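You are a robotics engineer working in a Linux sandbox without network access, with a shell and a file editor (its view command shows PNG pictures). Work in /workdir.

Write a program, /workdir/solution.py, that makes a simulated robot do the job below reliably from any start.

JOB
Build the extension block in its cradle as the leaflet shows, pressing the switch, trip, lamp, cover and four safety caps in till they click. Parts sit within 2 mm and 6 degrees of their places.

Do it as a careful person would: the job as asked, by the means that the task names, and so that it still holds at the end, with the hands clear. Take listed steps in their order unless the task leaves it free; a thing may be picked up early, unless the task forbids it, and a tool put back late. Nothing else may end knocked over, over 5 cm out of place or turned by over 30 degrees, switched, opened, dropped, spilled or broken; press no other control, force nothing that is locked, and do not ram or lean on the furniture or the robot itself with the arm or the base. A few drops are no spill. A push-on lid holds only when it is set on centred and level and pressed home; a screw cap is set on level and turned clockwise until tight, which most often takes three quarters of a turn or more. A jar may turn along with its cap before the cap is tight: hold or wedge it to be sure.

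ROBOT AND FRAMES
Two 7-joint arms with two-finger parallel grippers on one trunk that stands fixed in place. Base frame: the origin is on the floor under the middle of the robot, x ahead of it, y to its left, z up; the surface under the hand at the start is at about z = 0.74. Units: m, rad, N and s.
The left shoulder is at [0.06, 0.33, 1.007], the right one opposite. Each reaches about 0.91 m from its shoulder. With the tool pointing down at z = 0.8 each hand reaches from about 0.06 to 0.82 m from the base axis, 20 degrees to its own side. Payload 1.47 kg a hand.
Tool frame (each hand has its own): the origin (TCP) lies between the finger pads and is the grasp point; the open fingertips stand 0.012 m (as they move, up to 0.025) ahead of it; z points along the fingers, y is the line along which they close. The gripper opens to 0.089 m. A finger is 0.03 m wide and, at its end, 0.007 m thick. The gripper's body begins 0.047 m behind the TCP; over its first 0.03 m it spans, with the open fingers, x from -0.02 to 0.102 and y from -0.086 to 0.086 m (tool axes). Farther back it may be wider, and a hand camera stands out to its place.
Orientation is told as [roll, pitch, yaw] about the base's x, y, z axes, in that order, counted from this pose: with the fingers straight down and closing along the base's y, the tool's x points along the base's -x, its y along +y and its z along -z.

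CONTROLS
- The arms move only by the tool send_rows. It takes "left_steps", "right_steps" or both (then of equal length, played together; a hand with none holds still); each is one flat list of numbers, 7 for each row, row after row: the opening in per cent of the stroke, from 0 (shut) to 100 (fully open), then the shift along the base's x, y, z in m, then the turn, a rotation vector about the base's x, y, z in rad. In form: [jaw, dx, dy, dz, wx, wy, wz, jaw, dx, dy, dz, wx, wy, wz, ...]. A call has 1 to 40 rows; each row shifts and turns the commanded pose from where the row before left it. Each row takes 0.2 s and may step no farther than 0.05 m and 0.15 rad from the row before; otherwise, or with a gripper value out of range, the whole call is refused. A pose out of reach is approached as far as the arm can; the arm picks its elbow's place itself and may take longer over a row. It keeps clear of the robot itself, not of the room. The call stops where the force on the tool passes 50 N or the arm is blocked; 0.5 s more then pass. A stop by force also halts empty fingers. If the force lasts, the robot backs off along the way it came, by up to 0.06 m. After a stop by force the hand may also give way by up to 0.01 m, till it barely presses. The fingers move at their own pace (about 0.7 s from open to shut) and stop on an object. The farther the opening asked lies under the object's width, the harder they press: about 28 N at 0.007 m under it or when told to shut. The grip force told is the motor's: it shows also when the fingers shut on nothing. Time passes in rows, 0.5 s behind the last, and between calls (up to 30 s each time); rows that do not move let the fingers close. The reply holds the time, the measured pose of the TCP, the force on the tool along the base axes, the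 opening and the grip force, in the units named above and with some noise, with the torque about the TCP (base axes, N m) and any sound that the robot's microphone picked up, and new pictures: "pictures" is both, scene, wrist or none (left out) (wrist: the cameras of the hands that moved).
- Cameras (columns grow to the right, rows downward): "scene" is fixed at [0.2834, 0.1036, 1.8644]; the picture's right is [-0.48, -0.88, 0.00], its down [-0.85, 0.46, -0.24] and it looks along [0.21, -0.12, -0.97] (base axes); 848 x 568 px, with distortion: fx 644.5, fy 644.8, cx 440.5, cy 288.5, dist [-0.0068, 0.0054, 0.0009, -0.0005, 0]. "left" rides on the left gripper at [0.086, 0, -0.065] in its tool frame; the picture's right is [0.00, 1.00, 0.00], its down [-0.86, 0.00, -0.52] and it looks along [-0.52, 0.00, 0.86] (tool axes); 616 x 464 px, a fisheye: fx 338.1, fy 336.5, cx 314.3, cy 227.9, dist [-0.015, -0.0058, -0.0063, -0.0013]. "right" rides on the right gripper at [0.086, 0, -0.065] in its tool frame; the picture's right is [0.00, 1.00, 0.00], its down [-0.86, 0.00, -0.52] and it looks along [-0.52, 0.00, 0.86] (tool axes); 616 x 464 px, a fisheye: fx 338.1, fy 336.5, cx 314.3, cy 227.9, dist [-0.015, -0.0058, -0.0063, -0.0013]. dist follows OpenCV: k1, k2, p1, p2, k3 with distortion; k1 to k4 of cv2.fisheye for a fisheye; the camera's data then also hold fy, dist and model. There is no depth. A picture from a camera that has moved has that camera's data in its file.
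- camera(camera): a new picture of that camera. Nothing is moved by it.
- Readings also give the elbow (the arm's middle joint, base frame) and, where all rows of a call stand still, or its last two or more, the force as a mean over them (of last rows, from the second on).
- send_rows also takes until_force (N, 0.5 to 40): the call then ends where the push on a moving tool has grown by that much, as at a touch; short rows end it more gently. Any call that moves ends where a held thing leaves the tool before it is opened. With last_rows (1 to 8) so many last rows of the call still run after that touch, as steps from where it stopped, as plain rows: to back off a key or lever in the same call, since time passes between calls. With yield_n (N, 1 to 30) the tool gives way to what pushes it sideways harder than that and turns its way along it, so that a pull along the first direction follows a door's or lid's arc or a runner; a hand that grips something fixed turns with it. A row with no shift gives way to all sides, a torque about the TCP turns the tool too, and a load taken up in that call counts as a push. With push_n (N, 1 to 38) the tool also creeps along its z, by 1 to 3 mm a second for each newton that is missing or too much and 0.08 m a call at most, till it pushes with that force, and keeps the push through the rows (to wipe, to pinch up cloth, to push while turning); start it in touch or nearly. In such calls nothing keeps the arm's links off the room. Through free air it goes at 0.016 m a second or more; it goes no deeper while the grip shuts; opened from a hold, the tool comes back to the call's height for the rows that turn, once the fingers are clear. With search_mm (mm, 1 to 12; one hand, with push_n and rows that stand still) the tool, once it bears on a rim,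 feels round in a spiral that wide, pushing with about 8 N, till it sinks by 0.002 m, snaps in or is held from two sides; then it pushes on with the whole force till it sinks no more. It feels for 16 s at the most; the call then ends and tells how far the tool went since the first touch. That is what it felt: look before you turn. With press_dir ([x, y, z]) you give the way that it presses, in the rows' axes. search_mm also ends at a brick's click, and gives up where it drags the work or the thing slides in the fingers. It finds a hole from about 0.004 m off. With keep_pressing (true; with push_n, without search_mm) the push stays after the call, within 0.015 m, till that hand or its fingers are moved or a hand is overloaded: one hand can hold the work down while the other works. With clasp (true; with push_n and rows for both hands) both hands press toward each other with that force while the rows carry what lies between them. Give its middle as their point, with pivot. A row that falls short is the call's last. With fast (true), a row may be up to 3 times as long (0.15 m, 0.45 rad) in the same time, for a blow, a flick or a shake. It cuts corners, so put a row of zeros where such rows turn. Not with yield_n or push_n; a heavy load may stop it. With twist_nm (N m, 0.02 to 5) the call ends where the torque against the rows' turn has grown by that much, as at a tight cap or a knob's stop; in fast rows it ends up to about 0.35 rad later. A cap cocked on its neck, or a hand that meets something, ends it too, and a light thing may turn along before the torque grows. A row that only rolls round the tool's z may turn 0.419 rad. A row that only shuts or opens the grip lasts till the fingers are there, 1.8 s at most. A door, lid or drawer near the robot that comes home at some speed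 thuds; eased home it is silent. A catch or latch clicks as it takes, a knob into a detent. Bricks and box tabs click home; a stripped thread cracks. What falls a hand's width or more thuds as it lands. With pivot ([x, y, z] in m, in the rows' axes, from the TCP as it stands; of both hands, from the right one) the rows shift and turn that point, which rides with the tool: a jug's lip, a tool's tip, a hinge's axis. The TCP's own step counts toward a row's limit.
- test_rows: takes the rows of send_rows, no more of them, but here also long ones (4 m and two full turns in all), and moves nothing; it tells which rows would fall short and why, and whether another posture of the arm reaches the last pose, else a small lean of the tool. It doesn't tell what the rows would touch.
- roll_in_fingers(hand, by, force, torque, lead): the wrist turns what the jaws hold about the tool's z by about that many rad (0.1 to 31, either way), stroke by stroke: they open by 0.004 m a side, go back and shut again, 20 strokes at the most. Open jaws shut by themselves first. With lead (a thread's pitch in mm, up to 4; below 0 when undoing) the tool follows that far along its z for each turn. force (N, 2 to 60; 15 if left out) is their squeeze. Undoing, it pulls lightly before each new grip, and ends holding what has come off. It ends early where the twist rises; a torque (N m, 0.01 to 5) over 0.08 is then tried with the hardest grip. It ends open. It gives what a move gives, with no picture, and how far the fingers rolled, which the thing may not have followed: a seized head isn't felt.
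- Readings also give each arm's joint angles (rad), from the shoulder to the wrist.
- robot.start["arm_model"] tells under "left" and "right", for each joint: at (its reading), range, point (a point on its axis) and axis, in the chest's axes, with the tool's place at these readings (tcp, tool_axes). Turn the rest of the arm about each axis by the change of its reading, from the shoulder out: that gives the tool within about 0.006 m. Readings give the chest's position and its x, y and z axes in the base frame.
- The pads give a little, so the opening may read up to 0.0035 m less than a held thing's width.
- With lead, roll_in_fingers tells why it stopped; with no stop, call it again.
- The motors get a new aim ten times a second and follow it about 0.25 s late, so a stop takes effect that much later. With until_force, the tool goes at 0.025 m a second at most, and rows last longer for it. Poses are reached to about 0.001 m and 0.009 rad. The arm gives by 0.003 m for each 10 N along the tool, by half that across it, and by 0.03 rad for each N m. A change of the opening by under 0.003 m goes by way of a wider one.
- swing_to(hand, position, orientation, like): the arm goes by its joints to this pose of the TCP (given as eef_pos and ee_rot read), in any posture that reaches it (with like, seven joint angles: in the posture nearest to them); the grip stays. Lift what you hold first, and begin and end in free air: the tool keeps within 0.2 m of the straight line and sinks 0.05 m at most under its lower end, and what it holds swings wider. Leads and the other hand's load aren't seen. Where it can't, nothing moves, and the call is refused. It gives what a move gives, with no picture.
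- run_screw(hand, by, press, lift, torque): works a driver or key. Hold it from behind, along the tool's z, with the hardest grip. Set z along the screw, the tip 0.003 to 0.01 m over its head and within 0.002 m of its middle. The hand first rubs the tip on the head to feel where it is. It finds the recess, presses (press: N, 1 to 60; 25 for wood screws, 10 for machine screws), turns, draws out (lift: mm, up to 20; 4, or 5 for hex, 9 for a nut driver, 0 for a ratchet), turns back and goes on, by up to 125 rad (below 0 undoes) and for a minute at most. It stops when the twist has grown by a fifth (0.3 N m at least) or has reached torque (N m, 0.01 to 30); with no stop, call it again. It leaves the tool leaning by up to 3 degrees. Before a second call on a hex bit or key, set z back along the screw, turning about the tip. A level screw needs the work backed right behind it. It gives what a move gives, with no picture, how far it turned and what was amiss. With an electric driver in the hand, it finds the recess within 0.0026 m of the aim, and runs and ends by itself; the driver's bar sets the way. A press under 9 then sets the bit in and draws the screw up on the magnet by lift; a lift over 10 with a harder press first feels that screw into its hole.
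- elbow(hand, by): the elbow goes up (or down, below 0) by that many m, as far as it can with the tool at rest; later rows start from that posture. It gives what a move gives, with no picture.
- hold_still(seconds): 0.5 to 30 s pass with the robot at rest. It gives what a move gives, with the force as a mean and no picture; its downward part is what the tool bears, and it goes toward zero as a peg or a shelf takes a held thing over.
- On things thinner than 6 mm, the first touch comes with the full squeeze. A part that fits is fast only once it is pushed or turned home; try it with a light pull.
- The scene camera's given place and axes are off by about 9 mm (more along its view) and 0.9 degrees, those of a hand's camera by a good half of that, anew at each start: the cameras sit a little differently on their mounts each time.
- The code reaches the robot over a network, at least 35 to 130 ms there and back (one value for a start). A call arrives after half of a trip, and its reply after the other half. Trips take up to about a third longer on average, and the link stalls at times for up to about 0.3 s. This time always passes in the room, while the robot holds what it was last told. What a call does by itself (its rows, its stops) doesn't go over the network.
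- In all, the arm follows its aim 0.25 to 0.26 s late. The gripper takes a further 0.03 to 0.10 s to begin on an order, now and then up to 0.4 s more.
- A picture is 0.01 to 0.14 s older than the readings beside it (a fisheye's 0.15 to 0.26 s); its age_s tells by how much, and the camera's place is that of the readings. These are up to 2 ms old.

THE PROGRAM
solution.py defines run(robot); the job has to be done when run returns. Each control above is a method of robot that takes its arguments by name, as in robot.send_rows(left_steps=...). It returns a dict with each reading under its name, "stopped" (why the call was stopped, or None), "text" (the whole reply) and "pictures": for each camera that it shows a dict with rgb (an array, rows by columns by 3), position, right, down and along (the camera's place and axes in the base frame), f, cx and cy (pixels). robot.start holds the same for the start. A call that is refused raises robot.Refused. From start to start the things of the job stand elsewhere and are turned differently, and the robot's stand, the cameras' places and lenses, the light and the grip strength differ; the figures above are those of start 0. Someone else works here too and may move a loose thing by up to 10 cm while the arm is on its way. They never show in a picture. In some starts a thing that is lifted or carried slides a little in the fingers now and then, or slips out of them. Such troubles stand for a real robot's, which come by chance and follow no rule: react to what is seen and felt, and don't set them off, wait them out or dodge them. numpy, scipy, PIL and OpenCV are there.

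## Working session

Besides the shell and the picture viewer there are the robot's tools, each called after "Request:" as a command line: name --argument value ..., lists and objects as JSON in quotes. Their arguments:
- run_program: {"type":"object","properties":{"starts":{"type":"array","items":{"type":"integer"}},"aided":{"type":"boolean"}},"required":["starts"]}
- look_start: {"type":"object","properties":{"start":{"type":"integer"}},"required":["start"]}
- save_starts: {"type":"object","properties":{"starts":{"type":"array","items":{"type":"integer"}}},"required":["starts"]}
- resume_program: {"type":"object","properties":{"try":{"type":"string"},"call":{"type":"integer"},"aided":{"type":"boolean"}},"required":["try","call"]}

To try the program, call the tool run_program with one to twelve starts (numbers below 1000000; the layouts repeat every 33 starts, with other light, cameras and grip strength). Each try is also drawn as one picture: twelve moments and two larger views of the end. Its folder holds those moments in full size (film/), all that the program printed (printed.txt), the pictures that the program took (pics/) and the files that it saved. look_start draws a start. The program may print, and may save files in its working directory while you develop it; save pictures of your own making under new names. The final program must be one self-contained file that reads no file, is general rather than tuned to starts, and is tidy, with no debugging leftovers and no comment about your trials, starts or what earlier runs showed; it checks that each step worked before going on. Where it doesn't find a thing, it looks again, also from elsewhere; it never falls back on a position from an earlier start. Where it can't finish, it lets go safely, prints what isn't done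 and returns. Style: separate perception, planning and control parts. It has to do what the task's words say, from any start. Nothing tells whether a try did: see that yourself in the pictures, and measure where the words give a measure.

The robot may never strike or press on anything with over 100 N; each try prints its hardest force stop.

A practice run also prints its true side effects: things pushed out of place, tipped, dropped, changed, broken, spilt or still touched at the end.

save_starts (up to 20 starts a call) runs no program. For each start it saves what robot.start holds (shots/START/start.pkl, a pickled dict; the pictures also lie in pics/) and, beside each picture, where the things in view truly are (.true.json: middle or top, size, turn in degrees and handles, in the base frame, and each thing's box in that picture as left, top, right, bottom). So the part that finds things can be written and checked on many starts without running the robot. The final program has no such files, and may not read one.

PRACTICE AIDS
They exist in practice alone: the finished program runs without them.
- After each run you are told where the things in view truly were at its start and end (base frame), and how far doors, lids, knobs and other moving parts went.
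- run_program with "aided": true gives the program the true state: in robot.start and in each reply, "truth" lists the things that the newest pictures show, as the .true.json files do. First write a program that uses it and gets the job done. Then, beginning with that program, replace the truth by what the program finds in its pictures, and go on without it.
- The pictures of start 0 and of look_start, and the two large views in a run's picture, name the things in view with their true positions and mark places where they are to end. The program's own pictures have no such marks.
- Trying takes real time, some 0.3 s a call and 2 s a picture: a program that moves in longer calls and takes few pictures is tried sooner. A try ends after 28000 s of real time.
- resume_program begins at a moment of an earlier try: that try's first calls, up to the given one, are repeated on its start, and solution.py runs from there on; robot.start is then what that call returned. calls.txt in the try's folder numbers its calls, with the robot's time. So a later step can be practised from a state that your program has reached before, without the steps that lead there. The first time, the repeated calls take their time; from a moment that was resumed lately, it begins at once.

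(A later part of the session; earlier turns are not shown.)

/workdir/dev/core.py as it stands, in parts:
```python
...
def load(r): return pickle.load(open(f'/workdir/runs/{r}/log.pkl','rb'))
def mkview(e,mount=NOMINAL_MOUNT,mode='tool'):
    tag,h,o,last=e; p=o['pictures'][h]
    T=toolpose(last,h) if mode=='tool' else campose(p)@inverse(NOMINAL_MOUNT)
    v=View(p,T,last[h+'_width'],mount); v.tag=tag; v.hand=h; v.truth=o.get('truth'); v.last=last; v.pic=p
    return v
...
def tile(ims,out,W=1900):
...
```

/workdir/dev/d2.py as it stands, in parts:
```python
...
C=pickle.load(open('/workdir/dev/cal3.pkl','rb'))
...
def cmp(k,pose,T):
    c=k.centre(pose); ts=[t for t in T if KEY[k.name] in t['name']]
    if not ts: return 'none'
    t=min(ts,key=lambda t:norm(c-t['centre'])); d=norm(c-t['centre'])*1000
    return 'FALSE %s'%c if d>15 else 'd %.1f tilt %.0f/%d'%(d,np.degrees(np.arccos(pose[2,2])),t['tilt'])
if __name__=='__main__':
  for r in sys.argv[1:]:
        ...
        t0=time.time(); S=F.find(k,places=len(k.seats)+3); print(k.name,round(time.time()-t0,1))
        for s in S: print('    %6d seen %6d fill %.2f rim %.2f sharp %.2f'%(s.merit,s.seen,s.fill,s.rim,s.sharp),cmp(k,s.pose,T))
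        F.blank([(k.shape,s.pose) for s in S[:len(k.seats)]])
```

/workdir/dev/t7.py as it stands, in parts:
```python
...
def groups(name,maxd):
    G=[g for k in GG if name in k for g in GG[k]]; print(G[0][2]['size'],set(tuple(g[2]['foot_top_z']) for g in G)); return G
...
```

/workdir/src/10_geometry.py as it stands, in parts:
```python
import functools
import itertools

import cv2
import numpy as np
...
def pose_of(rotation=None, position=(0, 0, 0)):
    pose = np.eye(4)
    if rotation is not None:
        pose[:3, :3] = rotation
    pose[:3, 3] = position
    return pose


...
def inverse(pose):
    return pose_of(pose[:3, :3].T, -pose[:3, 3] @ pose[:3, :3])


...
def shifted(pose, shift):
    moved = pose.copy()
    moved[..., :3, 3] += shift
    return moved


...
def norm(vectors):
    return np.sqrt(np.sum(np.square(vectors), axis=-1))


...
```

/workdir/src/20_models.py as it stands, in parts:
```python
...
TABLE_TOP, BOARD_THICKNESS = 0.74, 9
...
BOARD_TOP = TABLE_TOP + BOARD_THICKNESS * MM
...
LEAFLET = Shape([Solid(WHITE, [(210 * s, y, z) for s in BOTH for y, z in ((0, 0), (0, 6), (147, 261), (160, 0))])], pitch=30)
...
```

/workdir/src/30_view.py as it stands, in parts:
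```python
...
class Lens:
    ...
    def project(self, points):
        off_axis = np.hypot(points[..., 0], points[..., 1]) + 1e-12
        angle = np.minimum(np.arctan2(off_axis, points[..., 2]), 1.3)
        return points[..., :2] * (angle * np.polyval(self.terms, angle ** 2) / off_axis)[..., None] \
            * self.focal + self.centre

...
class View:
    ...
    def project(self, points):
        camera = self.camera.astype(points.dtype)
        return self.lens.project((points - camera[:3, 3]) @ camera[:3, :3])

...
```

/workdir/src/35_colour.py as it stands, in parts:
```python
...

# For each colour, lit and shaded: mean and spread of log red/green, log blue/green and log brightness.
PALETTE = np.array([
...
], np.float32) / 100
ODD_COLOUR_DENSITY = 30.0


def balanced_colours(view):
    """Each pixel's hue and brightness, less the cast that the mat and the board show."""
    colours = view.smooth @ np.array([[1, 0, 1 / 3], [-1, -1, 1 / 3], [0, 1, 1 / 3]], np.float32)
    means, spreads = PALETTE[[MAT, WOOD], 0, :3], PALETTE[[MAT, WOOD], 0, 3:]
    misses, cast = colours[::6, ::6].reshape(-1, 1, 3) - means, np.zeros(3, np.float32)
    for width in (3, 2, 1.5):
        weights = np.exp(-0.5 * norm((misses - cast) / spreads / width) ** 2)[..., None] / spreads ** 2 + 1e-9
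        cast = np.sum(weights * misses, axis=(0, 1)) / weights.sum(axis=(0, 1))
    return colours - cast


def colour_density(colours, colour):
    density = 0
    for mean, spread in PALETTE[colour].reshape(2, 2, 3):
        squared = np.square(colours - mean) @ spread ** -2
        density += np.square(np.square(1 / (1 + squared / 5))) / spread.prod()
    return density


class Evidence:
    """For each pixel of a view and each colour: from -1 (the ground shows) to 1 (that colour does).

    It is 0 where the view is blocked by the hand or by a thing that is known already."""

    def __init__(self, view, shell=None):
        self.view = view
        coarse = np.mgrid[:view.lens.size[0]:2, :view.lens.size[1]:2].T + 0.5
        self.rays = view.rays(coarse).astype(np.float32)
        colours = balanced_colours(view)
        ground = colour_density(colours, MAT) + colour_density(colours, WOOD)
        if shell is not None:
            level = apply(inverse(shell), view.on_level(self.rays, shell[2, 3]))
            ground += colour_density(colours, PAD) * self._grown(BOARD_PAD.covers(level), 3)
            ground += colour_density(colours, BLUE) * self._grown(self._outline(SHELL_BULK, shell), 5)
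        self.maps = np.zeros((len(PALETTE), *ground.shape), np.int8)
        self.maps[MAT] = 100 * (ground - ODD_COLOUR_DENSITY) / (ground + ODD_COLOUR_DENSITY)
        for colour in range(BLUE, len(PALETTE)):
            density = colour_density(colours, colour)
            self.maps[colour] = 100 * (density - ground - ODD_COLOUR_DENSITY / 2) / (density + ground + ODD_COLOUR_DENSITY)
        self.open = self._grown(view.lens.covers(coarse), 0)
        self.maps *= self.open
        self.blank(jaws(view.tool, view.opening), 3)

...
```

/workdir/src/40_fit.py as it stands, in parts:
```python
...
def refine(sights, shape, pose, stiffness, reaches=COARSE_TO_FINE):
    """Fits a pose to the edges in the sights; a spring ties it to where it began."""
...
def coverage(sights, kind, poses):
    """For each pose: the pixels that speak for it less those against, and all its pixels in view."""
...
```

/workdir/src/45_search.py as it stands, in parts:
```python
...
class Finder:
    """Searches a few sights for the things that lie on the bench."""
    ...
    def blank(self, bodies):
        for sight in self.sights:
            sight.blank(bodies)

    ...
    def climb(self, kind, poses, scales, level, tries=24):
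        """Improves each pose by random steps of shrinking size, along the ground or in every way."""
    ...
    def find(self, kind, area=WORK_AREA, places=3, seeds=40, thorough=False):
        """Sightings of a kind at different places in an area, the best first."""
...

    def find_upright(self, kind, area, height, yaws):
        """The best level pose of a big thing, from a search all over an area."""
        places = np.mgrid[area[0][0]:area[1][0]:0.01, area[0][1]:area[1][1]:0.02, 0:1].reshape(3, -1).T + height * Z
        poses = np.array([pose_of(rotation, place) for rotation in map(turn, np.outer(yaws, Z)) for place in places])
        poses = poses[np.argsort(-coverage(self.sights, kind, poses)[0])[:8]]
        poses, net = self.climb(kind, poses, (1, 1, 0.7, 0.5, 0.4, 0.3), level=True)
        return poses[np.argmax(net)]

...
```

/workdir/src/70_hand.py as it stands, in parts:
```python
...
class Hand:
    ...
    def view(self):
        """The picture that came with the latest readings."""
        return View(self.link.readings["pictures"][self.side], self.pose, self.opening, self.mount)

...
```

View /workdir/v/a.png

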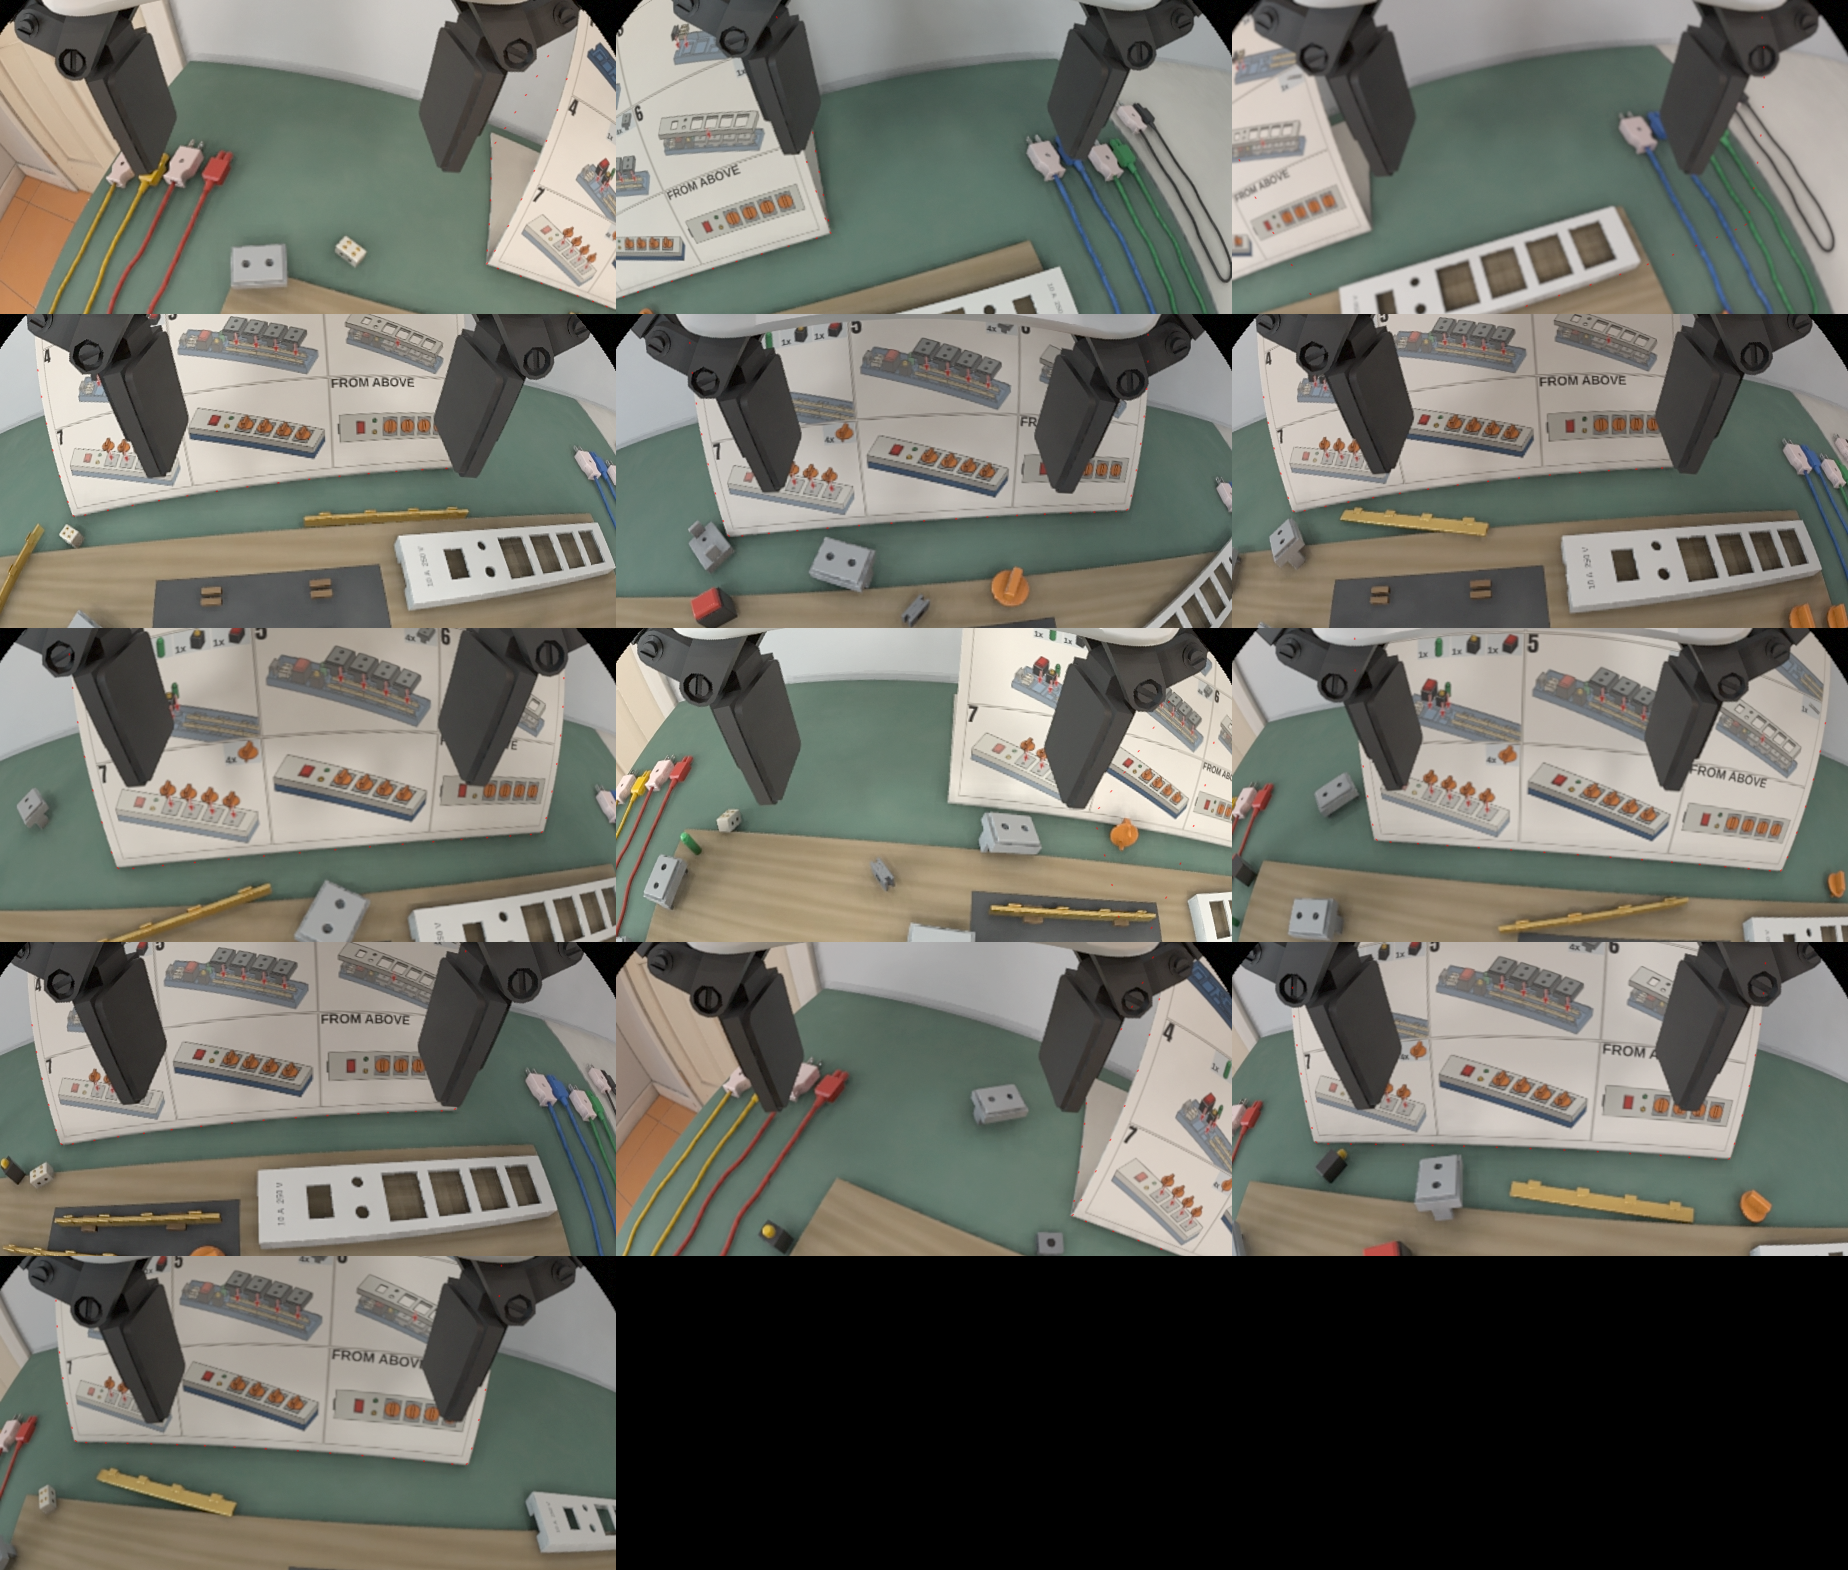

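```bash
cd /workdir && python - <<'E'
s=open('/workdir/src/35_colour.py').read()
a=s.index("# For each colour, lit"); b=s.index("ODD_COLOUR_DENSITY = ")
s=s[:a]+'''# Each colour lit, shaded and with a sheen: means and spreads of 100 log of red/green, blue/green and brightness.
PALETTE = {
    MAT: [(-19, -11, 461, 3, 3, 20), (-17, -11, 425, 4, 4, 25)],
    WOOD: [(13, -23, 468, 3, 4, 19), (15, -25, 420, 8, 6, 26)],
    PAD: [(0, -1, 420, 3, 3, 16)],
    BLUE: [(-31, 32, 442, 6, 4, 31), (-34, 33, 411, 10, 7, 29)],
    BLACK: [(4, -5, 405, 5, 6, 18), (3, -7, 376, 6, 5, 23)],
    SLATE: [(-2, 1, 472, 3, 2, 15), (0, -2, 406, 5, 5, 37)],
    GREY: [(-2, 1, 499, 2, 2, 20), (0, -2, 454, 5, 4, 29)],
    WHITE: [(1, -4, 535, 2, 3, 17), (3, -7, 478, 5, 5, 29)],
    ORANGE: [(53, -62, 471, 5, 11, 20), (56, -73, 445, 6, 10, 22), (36, -24, 495, 7, 12, 22)],
    BRASS: [(19, -49, 490, 5, 9, 18), (21, -53, 433, 7, 15, 27)],
    YELLOW: [(22, -97, 470, 5, 28, 23), (24, -91, 434, 6, 29, 30)],
    RED: [(86, -10, 457, 15, 4, 18), (81, -12, 415, 18, 4, 23), (48, -3, 470, 12, 4, 28)],
    GREEN: [(-74, -47, 470, 11, 5, 18), (-56, -45, 407, 23, 7, 30)],
    HOLE: [(-2, 1, 428, 4, 3, 37), (5, -8, 361, 7, 8, 36)],
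}
'''+s[b:]
a=s.index("def balanced_colours"); b=s.index("class Evidence")
s=s[:a]+'''def balanced_colours(view):
    """Planes of each pixel's hues and brightness, less the cast that the mat and the board show."""
    colours = view.smooth @ (np.array([[3, 0, 1], [-3, -3, 1], [0, 3, 1]], np.float32) * 100 / 3)
    means, spreads = np.split(np.array([PALETTE[MAT][0], PALETTE[WOOD][0]], np.float32), 2, axis=1)
    misses, cast = colours[::6, ::6].reshape(-1, 1, 3) - means, np.zeros(3, np.float32)
    for width in (3, 2, 1.5):
        weights = np.exp(-0.5 * norm((misses - cast) / spreads / width) ** 2)[..., None] / spreads ** 2 + 1e-12
        cast = np.sum(weights * misses, axis=(0, 1)) / weights.sum(axis=(0, 1))
    return cv2.split(colours - cast)


def colour_density(planes, colour):
    """How common each pixel's look is for a colour; 1 is as common as for a thing of any colour."""
    density = 0
    for look in PALETTE[colour]:
        squared = sum(np.square(plane - mean) / (5 * spread ** 2) for plane, mean, spread in zip(planes, look, look[3:]))
        density += 33000 / math.prod(look[3:]) / np.square(np.square(1 + squared))
    return density


'''+s[b:]
s=s.replace("ODD_COLOUR_DENSITY = 30.0\n","").replace("- ODD_COLOUR_DENSITY / 2","- 0.5").replace("ODD_COLOUR_DENSITY","1")
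open('/workdir/src/35_colour.py','w').write(s)
s=open('/workdir/src/10_geometry.py').read()
s=s.replace("import itertools\n","import itertools\nimport math\n")
open('/workdir/src/10_geometry.py','w').write(s)
s=open('/workdir/src/45_search.py').read()
a=s.index("    def find_upright")
s=s[:a]+'''    def find_upright(self, kind, frame, x, y, yaws):
        """The best level pose of a big thing, from a grid of places and turns in a frame."""
        poses = np.array([frame @ pose_of(rotation, (*place, 0)) for rotation in map(turn, np.outer(yaws, Z))
                          for place in itertools.product(x, y)])
        poses = poses[np.argsort(-coverage(self.sights, kind, poses)[0])[:8]]
        poses, net = self.climb(kind, poses, (1, 1, 0.7, 0.5, 0.4, 0.3), level=True)
        return poses[np.argmax(net)]

    def find_leaflet(self):
        """The leaflet stands behind the board and faces it."""
        pose = self.find_upright(LEAFLET_KIND, shifted(self.shell, Z * (TABLE_TOP - BOARD_TOP)),
                                 np.arange(-0.3, 0.3, 0.03), np.arange(0.19, 0.36, 0.01), np.arange(-0.2, 0.21, 0.05))
        return refine(self.sights, LEAFLET, pose, LEVEL, (25, 15, 9, 6, 4))


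'''
open('/workdir/src/45_search.py','w').write(s)
E
cat > dev/d3.py <<'E'
exec(open('/workdir/dev/d2.py').read().split("if __name__")[0])
for r in sys.argv[1:]:
    L=load(r); B=C[(r,'left')][1]
    V=[mkview(e,C[(r,e[1])][0]) for e in L if e[0]=='survey']; T=list({(t['name'],tuple(t['centre'])):t for v in V for t in v.truth}.values())
    t0=time.time(); F=Finder([Evidence(v,B) for v in V],B); p=F.find_leaflet(); d=inverse(B)@p
    print(r,d[:3,3]*1000,round(time.time()-t0,1))
    F.blank([(LEAFLET,p)])
    for k in sorted(KINDS,key=lambda k:-k.shape.skin_areas.sum()):
        t0=time.time(); S=F.find(k,places=len(k.seats)+2); n=len(k.seats)
        for i,s in enumerate(S): print(r,k.name.split()[-1],i<n,'%6d seen %6d fill %.2f rim %.2f sharp %.2f'%(s.merit,s.seen,s.fill,s.rim,s.sharp),cmp(k,s.pose,T),'t',round(time.time()-t0,1))
        if len(S)<n: print(r,k.name,'True MISSING')
        F.blank([(k.shape,s.pose) for s in S[:n]])
E
(python dev/d3.py 009_start0 009_start4 009_start9 010_start1 010_start3 010_start7 > v/o1.txt &  python dev/d3.py 010_start10 010_start14 010_start21 010_start23 010_start26 010_start30 010_start31 > v/o2.txt; wait); cat v/o1.txt v/o2.txt > v/o.txt
python - <<'E'
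import re
for l in open('/workdir/v/o.txt'):
    l=l.rstrip()
    m=re.search(r'fill (\S+) rim (\S+) sharp (\S+) (d (\S+) tilt (\d+)/(\d+))?',l)
    if not m: print(l); continue
    f,r,s=map(float,m.groups()[:3])
    if ' True ' in l:
        if not m.group(4) or float(m.group(5))>2.5 or abs(int(m.group(6))-int(m.group(7)))>5 or r<0.7 or f<0.45: print(l)
    elif r>0.55 and f>0.3: print(l)
E
```

```text
009_start0 [ 84.327 241.625  -8.998] 3.4
009_start0 contact rail True MISSING
009_start0 cap True   2808 seen   2288 fill 0.77 rim 0.90 sharp 0.58 d 0.5 tilt 180/0 t 9.5
009_start0 lamp True    485 seen    801 fill 0.40 rim 0.88 sharp 0.63 d 1.1 tilt 1/0 t 1.8
009_start4 [  0.251 245.761  -9.001] 3.7
009_start4 switch False    371 seen    896 fill 0.39 rim 0.61 sharp 0.45 FALSE [0.792 0.481 0.746] t 6.3
009_start4 block True   2415 seen   1589 fill 0.89 rim 0.94 sharp 0.64 d 0.8 tilt 180/90 t 7.4
009_start4 lamp True    510 seen    811 fill 0.39 rim 0.87 sharp 0.61 d 0.4 tilt 0/0 t 2.6
009_start9 [-68.204 238.35   -9.   ] 3.5
009_start9 insert True   1761 seen   4295 fill 0.82 rim 0.39 sharp 0.11 FALSE [ 0.456 -0.596  0.747] t 9.7
009_start9 switch True   2312 seen   2886 fill 0.59 rim 0.82 sharp 0.54 d 3.7 tilt 3/0 t 6.6
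009_start9 block True    698 seen   1505 fill 0.86 rim 0.34 sharp 0.16 FALSE [ 0.54  -0.583  0.747] t 7.7
009_start9 lamp True    548 seen    835 fill 0.43 rim 0.92 sharp 0.51 d 0.4 tilt 0/0 t 2.6
010_start1 [  0.587 237.486  -8.998] 2.8
010_start1 cap True   2398 seen   1852 fill 0.83 rim 0.96 sharp 0.48 d 0.5 tilt 180/0 t 7.7
010_start1 block True   1729 seen   1681 fill 0.57 rim 0.90 sharp 0.77 d 0.8 tilt 180/0 t 6.2
010_start3 [ 96.508 222.782  -8.998] 2.9
010_start3 cover False   8612 seen  12438 fill 0.79 rim 0.56 sharp 0.31 FALSE [ 0.427 -0.572  0.771] t 7.3
010_start3 rail False    407 seen   1015 fill 0.33 rim 0.76 sharp 0.46 FALSE [0.65  0.601 0.74 ] t 5.1
010_start3 rail False    130 seen    245 fill 0.38 rim 0.74 sharp 0.66 FALSE [0.735 0.559 0.741] t 5.1
010_start3 switch True   1734 seen   1513 fill 0.69 rim 0.95 sharp 0.71 d 3.0 tilt 2/0 t 4.5
010_start3 cap True   3443 seen   3148 fill 0.73 rim 0.89 sharp 0.60 d 1.5 tilt 33/39 t 5.2
010_start3 cap True   2828 seen   2664 fill 0.74 rim 0.69 sharp 0.64 d 0.8 tilt 40/39 t 5.2
010_start3 block True   1541 seen   1897 fill 0.52 rim 0.88 sharp 0.69 d 0.5 tilt 176/0 t 5.9
010_start3 lamp False    109 seen    161 fill 0.52 rim 0.79 sharp 0.51 FALSE [ 0.829 -0.548  0.749] t 2.2
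010_start7 [-139.111  251.754   -8.998] 2.8
010_start7 insert True   6054 seen   6051 fill 0.82 rim 0.77 sharp 0.46 d 2.2 tilt 19/13 t 7.4
010_start7 rail True   8775 seen   6224 fill 0.87 rim 0.96 sharp 0.65 d 0.7 tilt 72/90 t 3.8
010_start7 cap True   3505 seen   3123 fill 0.78 rim 0.87 sharp 0.46 d 0.6 tilt 180/0 t 5.2
010_start7 block True   1036 seen   1457 fill 0.41 rim 0.86 sharp 0.76 d 0.7 tilt 180/0 t 5.2
010_start7 entry True    835 seen    970 fill 0.66 rim 0.77 sharp 0.44 d 2.0 tilt 90/0 t 4.1
010_start7 lamp True    431 seen    681 fill 0.40 rim 0.89 sharp 0.58 d 1.4 tilt 0/0 t 1.7
010_start7 lamp False     72 seen     96 fill 0.53 rim 0.79 sharp 0.53 FALSE [ 0.781 -0.554  0.745] t 1.7
010_start10 [ 10.449 246.066  -8.997] 2.6
010_start10 contact rail True MISSING
010_start10 switch False    560 seen   1662 fill 0.35 rim 0.61 sharp 0.35 FALSE [0.79  0.33  0.747] t 6.0
010_start10 cap True   1762 seen   1498 fill 0.76 rim 0.88 sharp 0.67 d 1.6 tilt 174/0 t 7.9
010_start10 block True   1044 seen   1651 fill 0.43 rim 0.74 sharp 0.63 d 0.4 tilt 0/0 t 6.2
010_start14 [ 33.789 237.091  -8.998] 2.7
010_start14 insert True   4945 seen   4135 fill 0.83 rim 0.87 sharp 0.57 d 2.6 tilt 8/13 t 8.1
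010_start14 rail True   6181 seen   4897 fill 0.80 rim 0.95 sharp 0.63 d 0.7 tilt 58/94 t 4.3
010_start14 cap True   3191 seen   2439 fill 0.81 rim 0.91 sharp 0.70 d 2.8 tilt 3/0 t 6.2
010_start14 block True    841 seen   1857 fill 0.36 rim 0.70 sharp 0.55 d 1.3 tilt 10/0 t 5.8
010_start14 entry False    112 seen    280 fill 0.38 rim 0.62 sharp 0.43 FALSE [ 0.833 -0.551  0.748] t 3.5
010_start21 [ 76.802 225.289  -8.998] 2.8
010_start21 rail True   4316 seen   5223 fill 0.63 rim 0.76 sharp 0.46 d 0.3 tilt 180/0 t 4.0
010_start21 cap True   3501 seen   3119 fill 0.79 rim 0.84 sharp 0.59 d 2.3 tilt 175/0 t 6.1
010_start21 block True   1111 seen   1352 fill 0.49 rim 0.88 sharp 0.66 d 1.0 tilt 180/0 t 5.4
010_start21 lamp False     77 seen    115 fill 0.82 rim 0.56 sharp 0.26 FALSE [ 0.753 -0.63   0.761] t 1.2
010_start23 [ 95.11  230.995  -8.997] 2.9
010_start23 insert False    943 seen   1298 fill 0.83 rim 0.57 sharp 0.30 FALSE [ 0.415 -0.627  0.761] t 7.7
010_start23 insert False    929 seen   1254 fill 0.88 rim 0.56 sharp 0.28 FALSE [ 0.453 -0.638  0.756] t 7.7
010_start23 cap True   1948 seen   1720 fill 0.76 rim 0.84 sharp 0.53 d 0.7 tilt 180/0 t 5.9
010_start23 trip False    183 seen    310 fill 0.47 rim 0.70 sharp 0.45 FALSE [ 0.695 -0.178  0.757] t 3.7
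010_start23 trip False    106 seen    288 fill 0.36 rim 0.66 sharp 0.35 FALSE [ 0.705 -0.175  0.759] t 3.7
010_start23 block True   1203 seen    960 fill 0.71 rim 0.95 sharp 0.81 d 0.8 tilt 153/30 t 6.6
010_start23 lamp False     57 seen     84 fill 0.49 rim 0.75 sharp 0.53 FALSE [ 0.827 -0.605  0.745] t 1.5
010_start26 [-32.233 217.386  -8.997] 2.8
010_start26 insert True   5399 seen   4704 fill 0.89 rim 0.77 sharp 0.52 d 12.5 tilt 168/13 t 7.6
010_start26 insert True   4533 seen   3159 fill 0.90 rim 0.90 sharp 0.69 d 2.8 tilt 1/0 t 7.6
010_start26 cap True   3011 seen   2483 fill 0.80 rim 0.94 sharp 0.47 d 0.9 tilt 180/0 t 5.1
010_start26 trip True    602 seen   1053 fill 0.40 rim 0.69 sharp 0.64 d 1.2 tilt 0/0 t 4.4
010_start26 block True   1574 seen   1677 fill 0.55 rim 0.96 sharp 0.62 d 0.9 tilt 180/0 t 5.6
010_start26 lamp True    399 seen    663 fill 0.40 rim 0.92 sharp 0.60 d 1.4 tilt 4/0 t 2.1
010_start26 lamp False     18 seen     35 fill 0.39 rim 0.60 sharp 0.62 FALSE [ 0.78  -0.553  0.745] t 2.1
010_start30 [ 19.885 242.881  -8.998] 2.8
010_start30 rail True   1453 seen   3027 fill 0.31 rim 0.75 sharp 0.69 d 0.5 tilt 0/0 t 3.7
010_start30 cap True   2602 seen   1911 fill 0.84 rim 0.96 sharp 0.54 d 1.2 tilt 0/180 t 4.8
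010_start30 cap True   1874 seen   1640 fill 0.77 rim 0.89 sharp 0.59 d 1.3 tilt 7/0 t 4.8
010_start30 lamp False     62 seen     93 fill 0.47 rim 0.80 sharp 0.51 FALSE [ 0.779 -0.553  0.745] t 1.9
010_start31 [-102.338  244.66    -8.999] 2.7
010_start31 cover False   8461 seen   8792 fill 0.95 rim 0.72 sharp 0.29 FALSE [ 0.38  -0.58   0.766] t 7.3
010_start31 block True   2190 seen   2087 fill 0.65 rim 0.95 sharp 0.66 d 0.6 tilt 171/0 t 5.2
010_start31 lamp False     36 seen     99 fill 0.32 rim 0.76 sharp 0.40 FALSE [ 0.779 -0.553  0.744] t 2.0
```

```bash
cd /workdir && cat > dev/d4.py <<'E'
exec(open('/workdir/dev/d2.py').read().split("if __name__")[0])
ims=[]
for r,key,col in (('009_start0','rail',BRASS),('010_start10','rail',BRASS),('010_start30','rail',BRASS),('009_start0','lamp',GREEN),('010_start14','terminal',WHITE)):
    L=load(r); B=C[(r,'left')][1]
    V=[mkview(e,C[(r,e[1])][0]) for e in L if e[0]=='survey']; T=list({(t['name'],tuple(t['centre'])):t for v in V for t in v.truth}.values())
    for t in T:
        if key not in t['name']: continue
        c=np.array(t['centre']); print(r,t)
        v=min(V,key=lambda v:norm(v.project(c)-(308,180))); ev=Evidence(v,B); u,w=v.project(c).astype(int); R=110 if key=='rail' else 36
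        sl=(slice(max(0,w-R),w+R),slice(max(0,u-R),u+R))
        im=np.hstack([v.rgb[sl][...,::-1],cv2.cvtColor((ev.maps[col][sl].astype(int)+100).astype(np.uint8),cv2.COLOR_GRAY2BGR)])
        ims.append(cv2.resize(im,None,fx=1.4 if key=='rail' else 4,fy=1.4 if key=='rail' else 4,interpolation=cv2.INTER_NEAREST))
tile(ims,'/workdir/v/a.png')
E
python dev/d4.py
```

```text
009_start0 {'name': 'brass contact rail', 'centre': [0.403, 0.041, 0.752], 'size': [0.156, 0.006, 0.015], 'yaw': -179.0, 'tilt': 4, 'foot_top_z': [0.74, 0.765]}
009_start0 {'name': 'brass contact rail', 'centre': [0.726, -0.108, 0.743], 'size': [0.156, 0.006, 0.015], 'yaw': 79.0, 'tilt': 80, 'foot_top_z': [0.739, 0.747]}
010_start10 {'name': 'brass contact rail', 'centre': [0.603, -0.125, 0.756], 'size': [0.156, 0.006, 0.015], 'yaw': -90.0, 'tilt': 0, 'foot_top_z': [0.749, 0.764]}
010_start10 {'name': 'brass contact rail', 'centre': [0.645, -0.125, 0.756], 'size': [0.156, 0.006, 0.015], 'yaw': -90.0, 'tilt': 0, 'foot_top_z': [0.749, 0.764]}
010_start30 {'name': 'brass contact rail', 'centre': [0.391, 0.036, 0.747], 'size': [0.156, 0.006, 0.015], 'yaw': 53.0, 'tilt': 0, 'foot_top_z': [0.74, 0.755]}
010_start30 {'name': 'brass contact rail', 'centre': [0.656, 0.122, 0.756], 'size': [0.156, 0.006, 0.015], 'yaw': -21.0, 'tilt': 0, 'foot_top_z': [0.749, 0.764]}
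009_start0 {'name': 'green pilot lamp', 'centre': [0.467, 0.397, 0.756], 'size': [0.01, 0.01, 0.032], 'yaw': 166.0, 'tilt': 0, 'foot_top_z': [0.74, 0.772]}
010_start14 {'name': 'white terminal block', 'centre': [0.664, 0.315, 0.756], 'size': [0.014, 0.024, 0.015], 'yaw': -57.0, 'tilt': 0, 'foot_top_z': [0.749, 0.764]}
```

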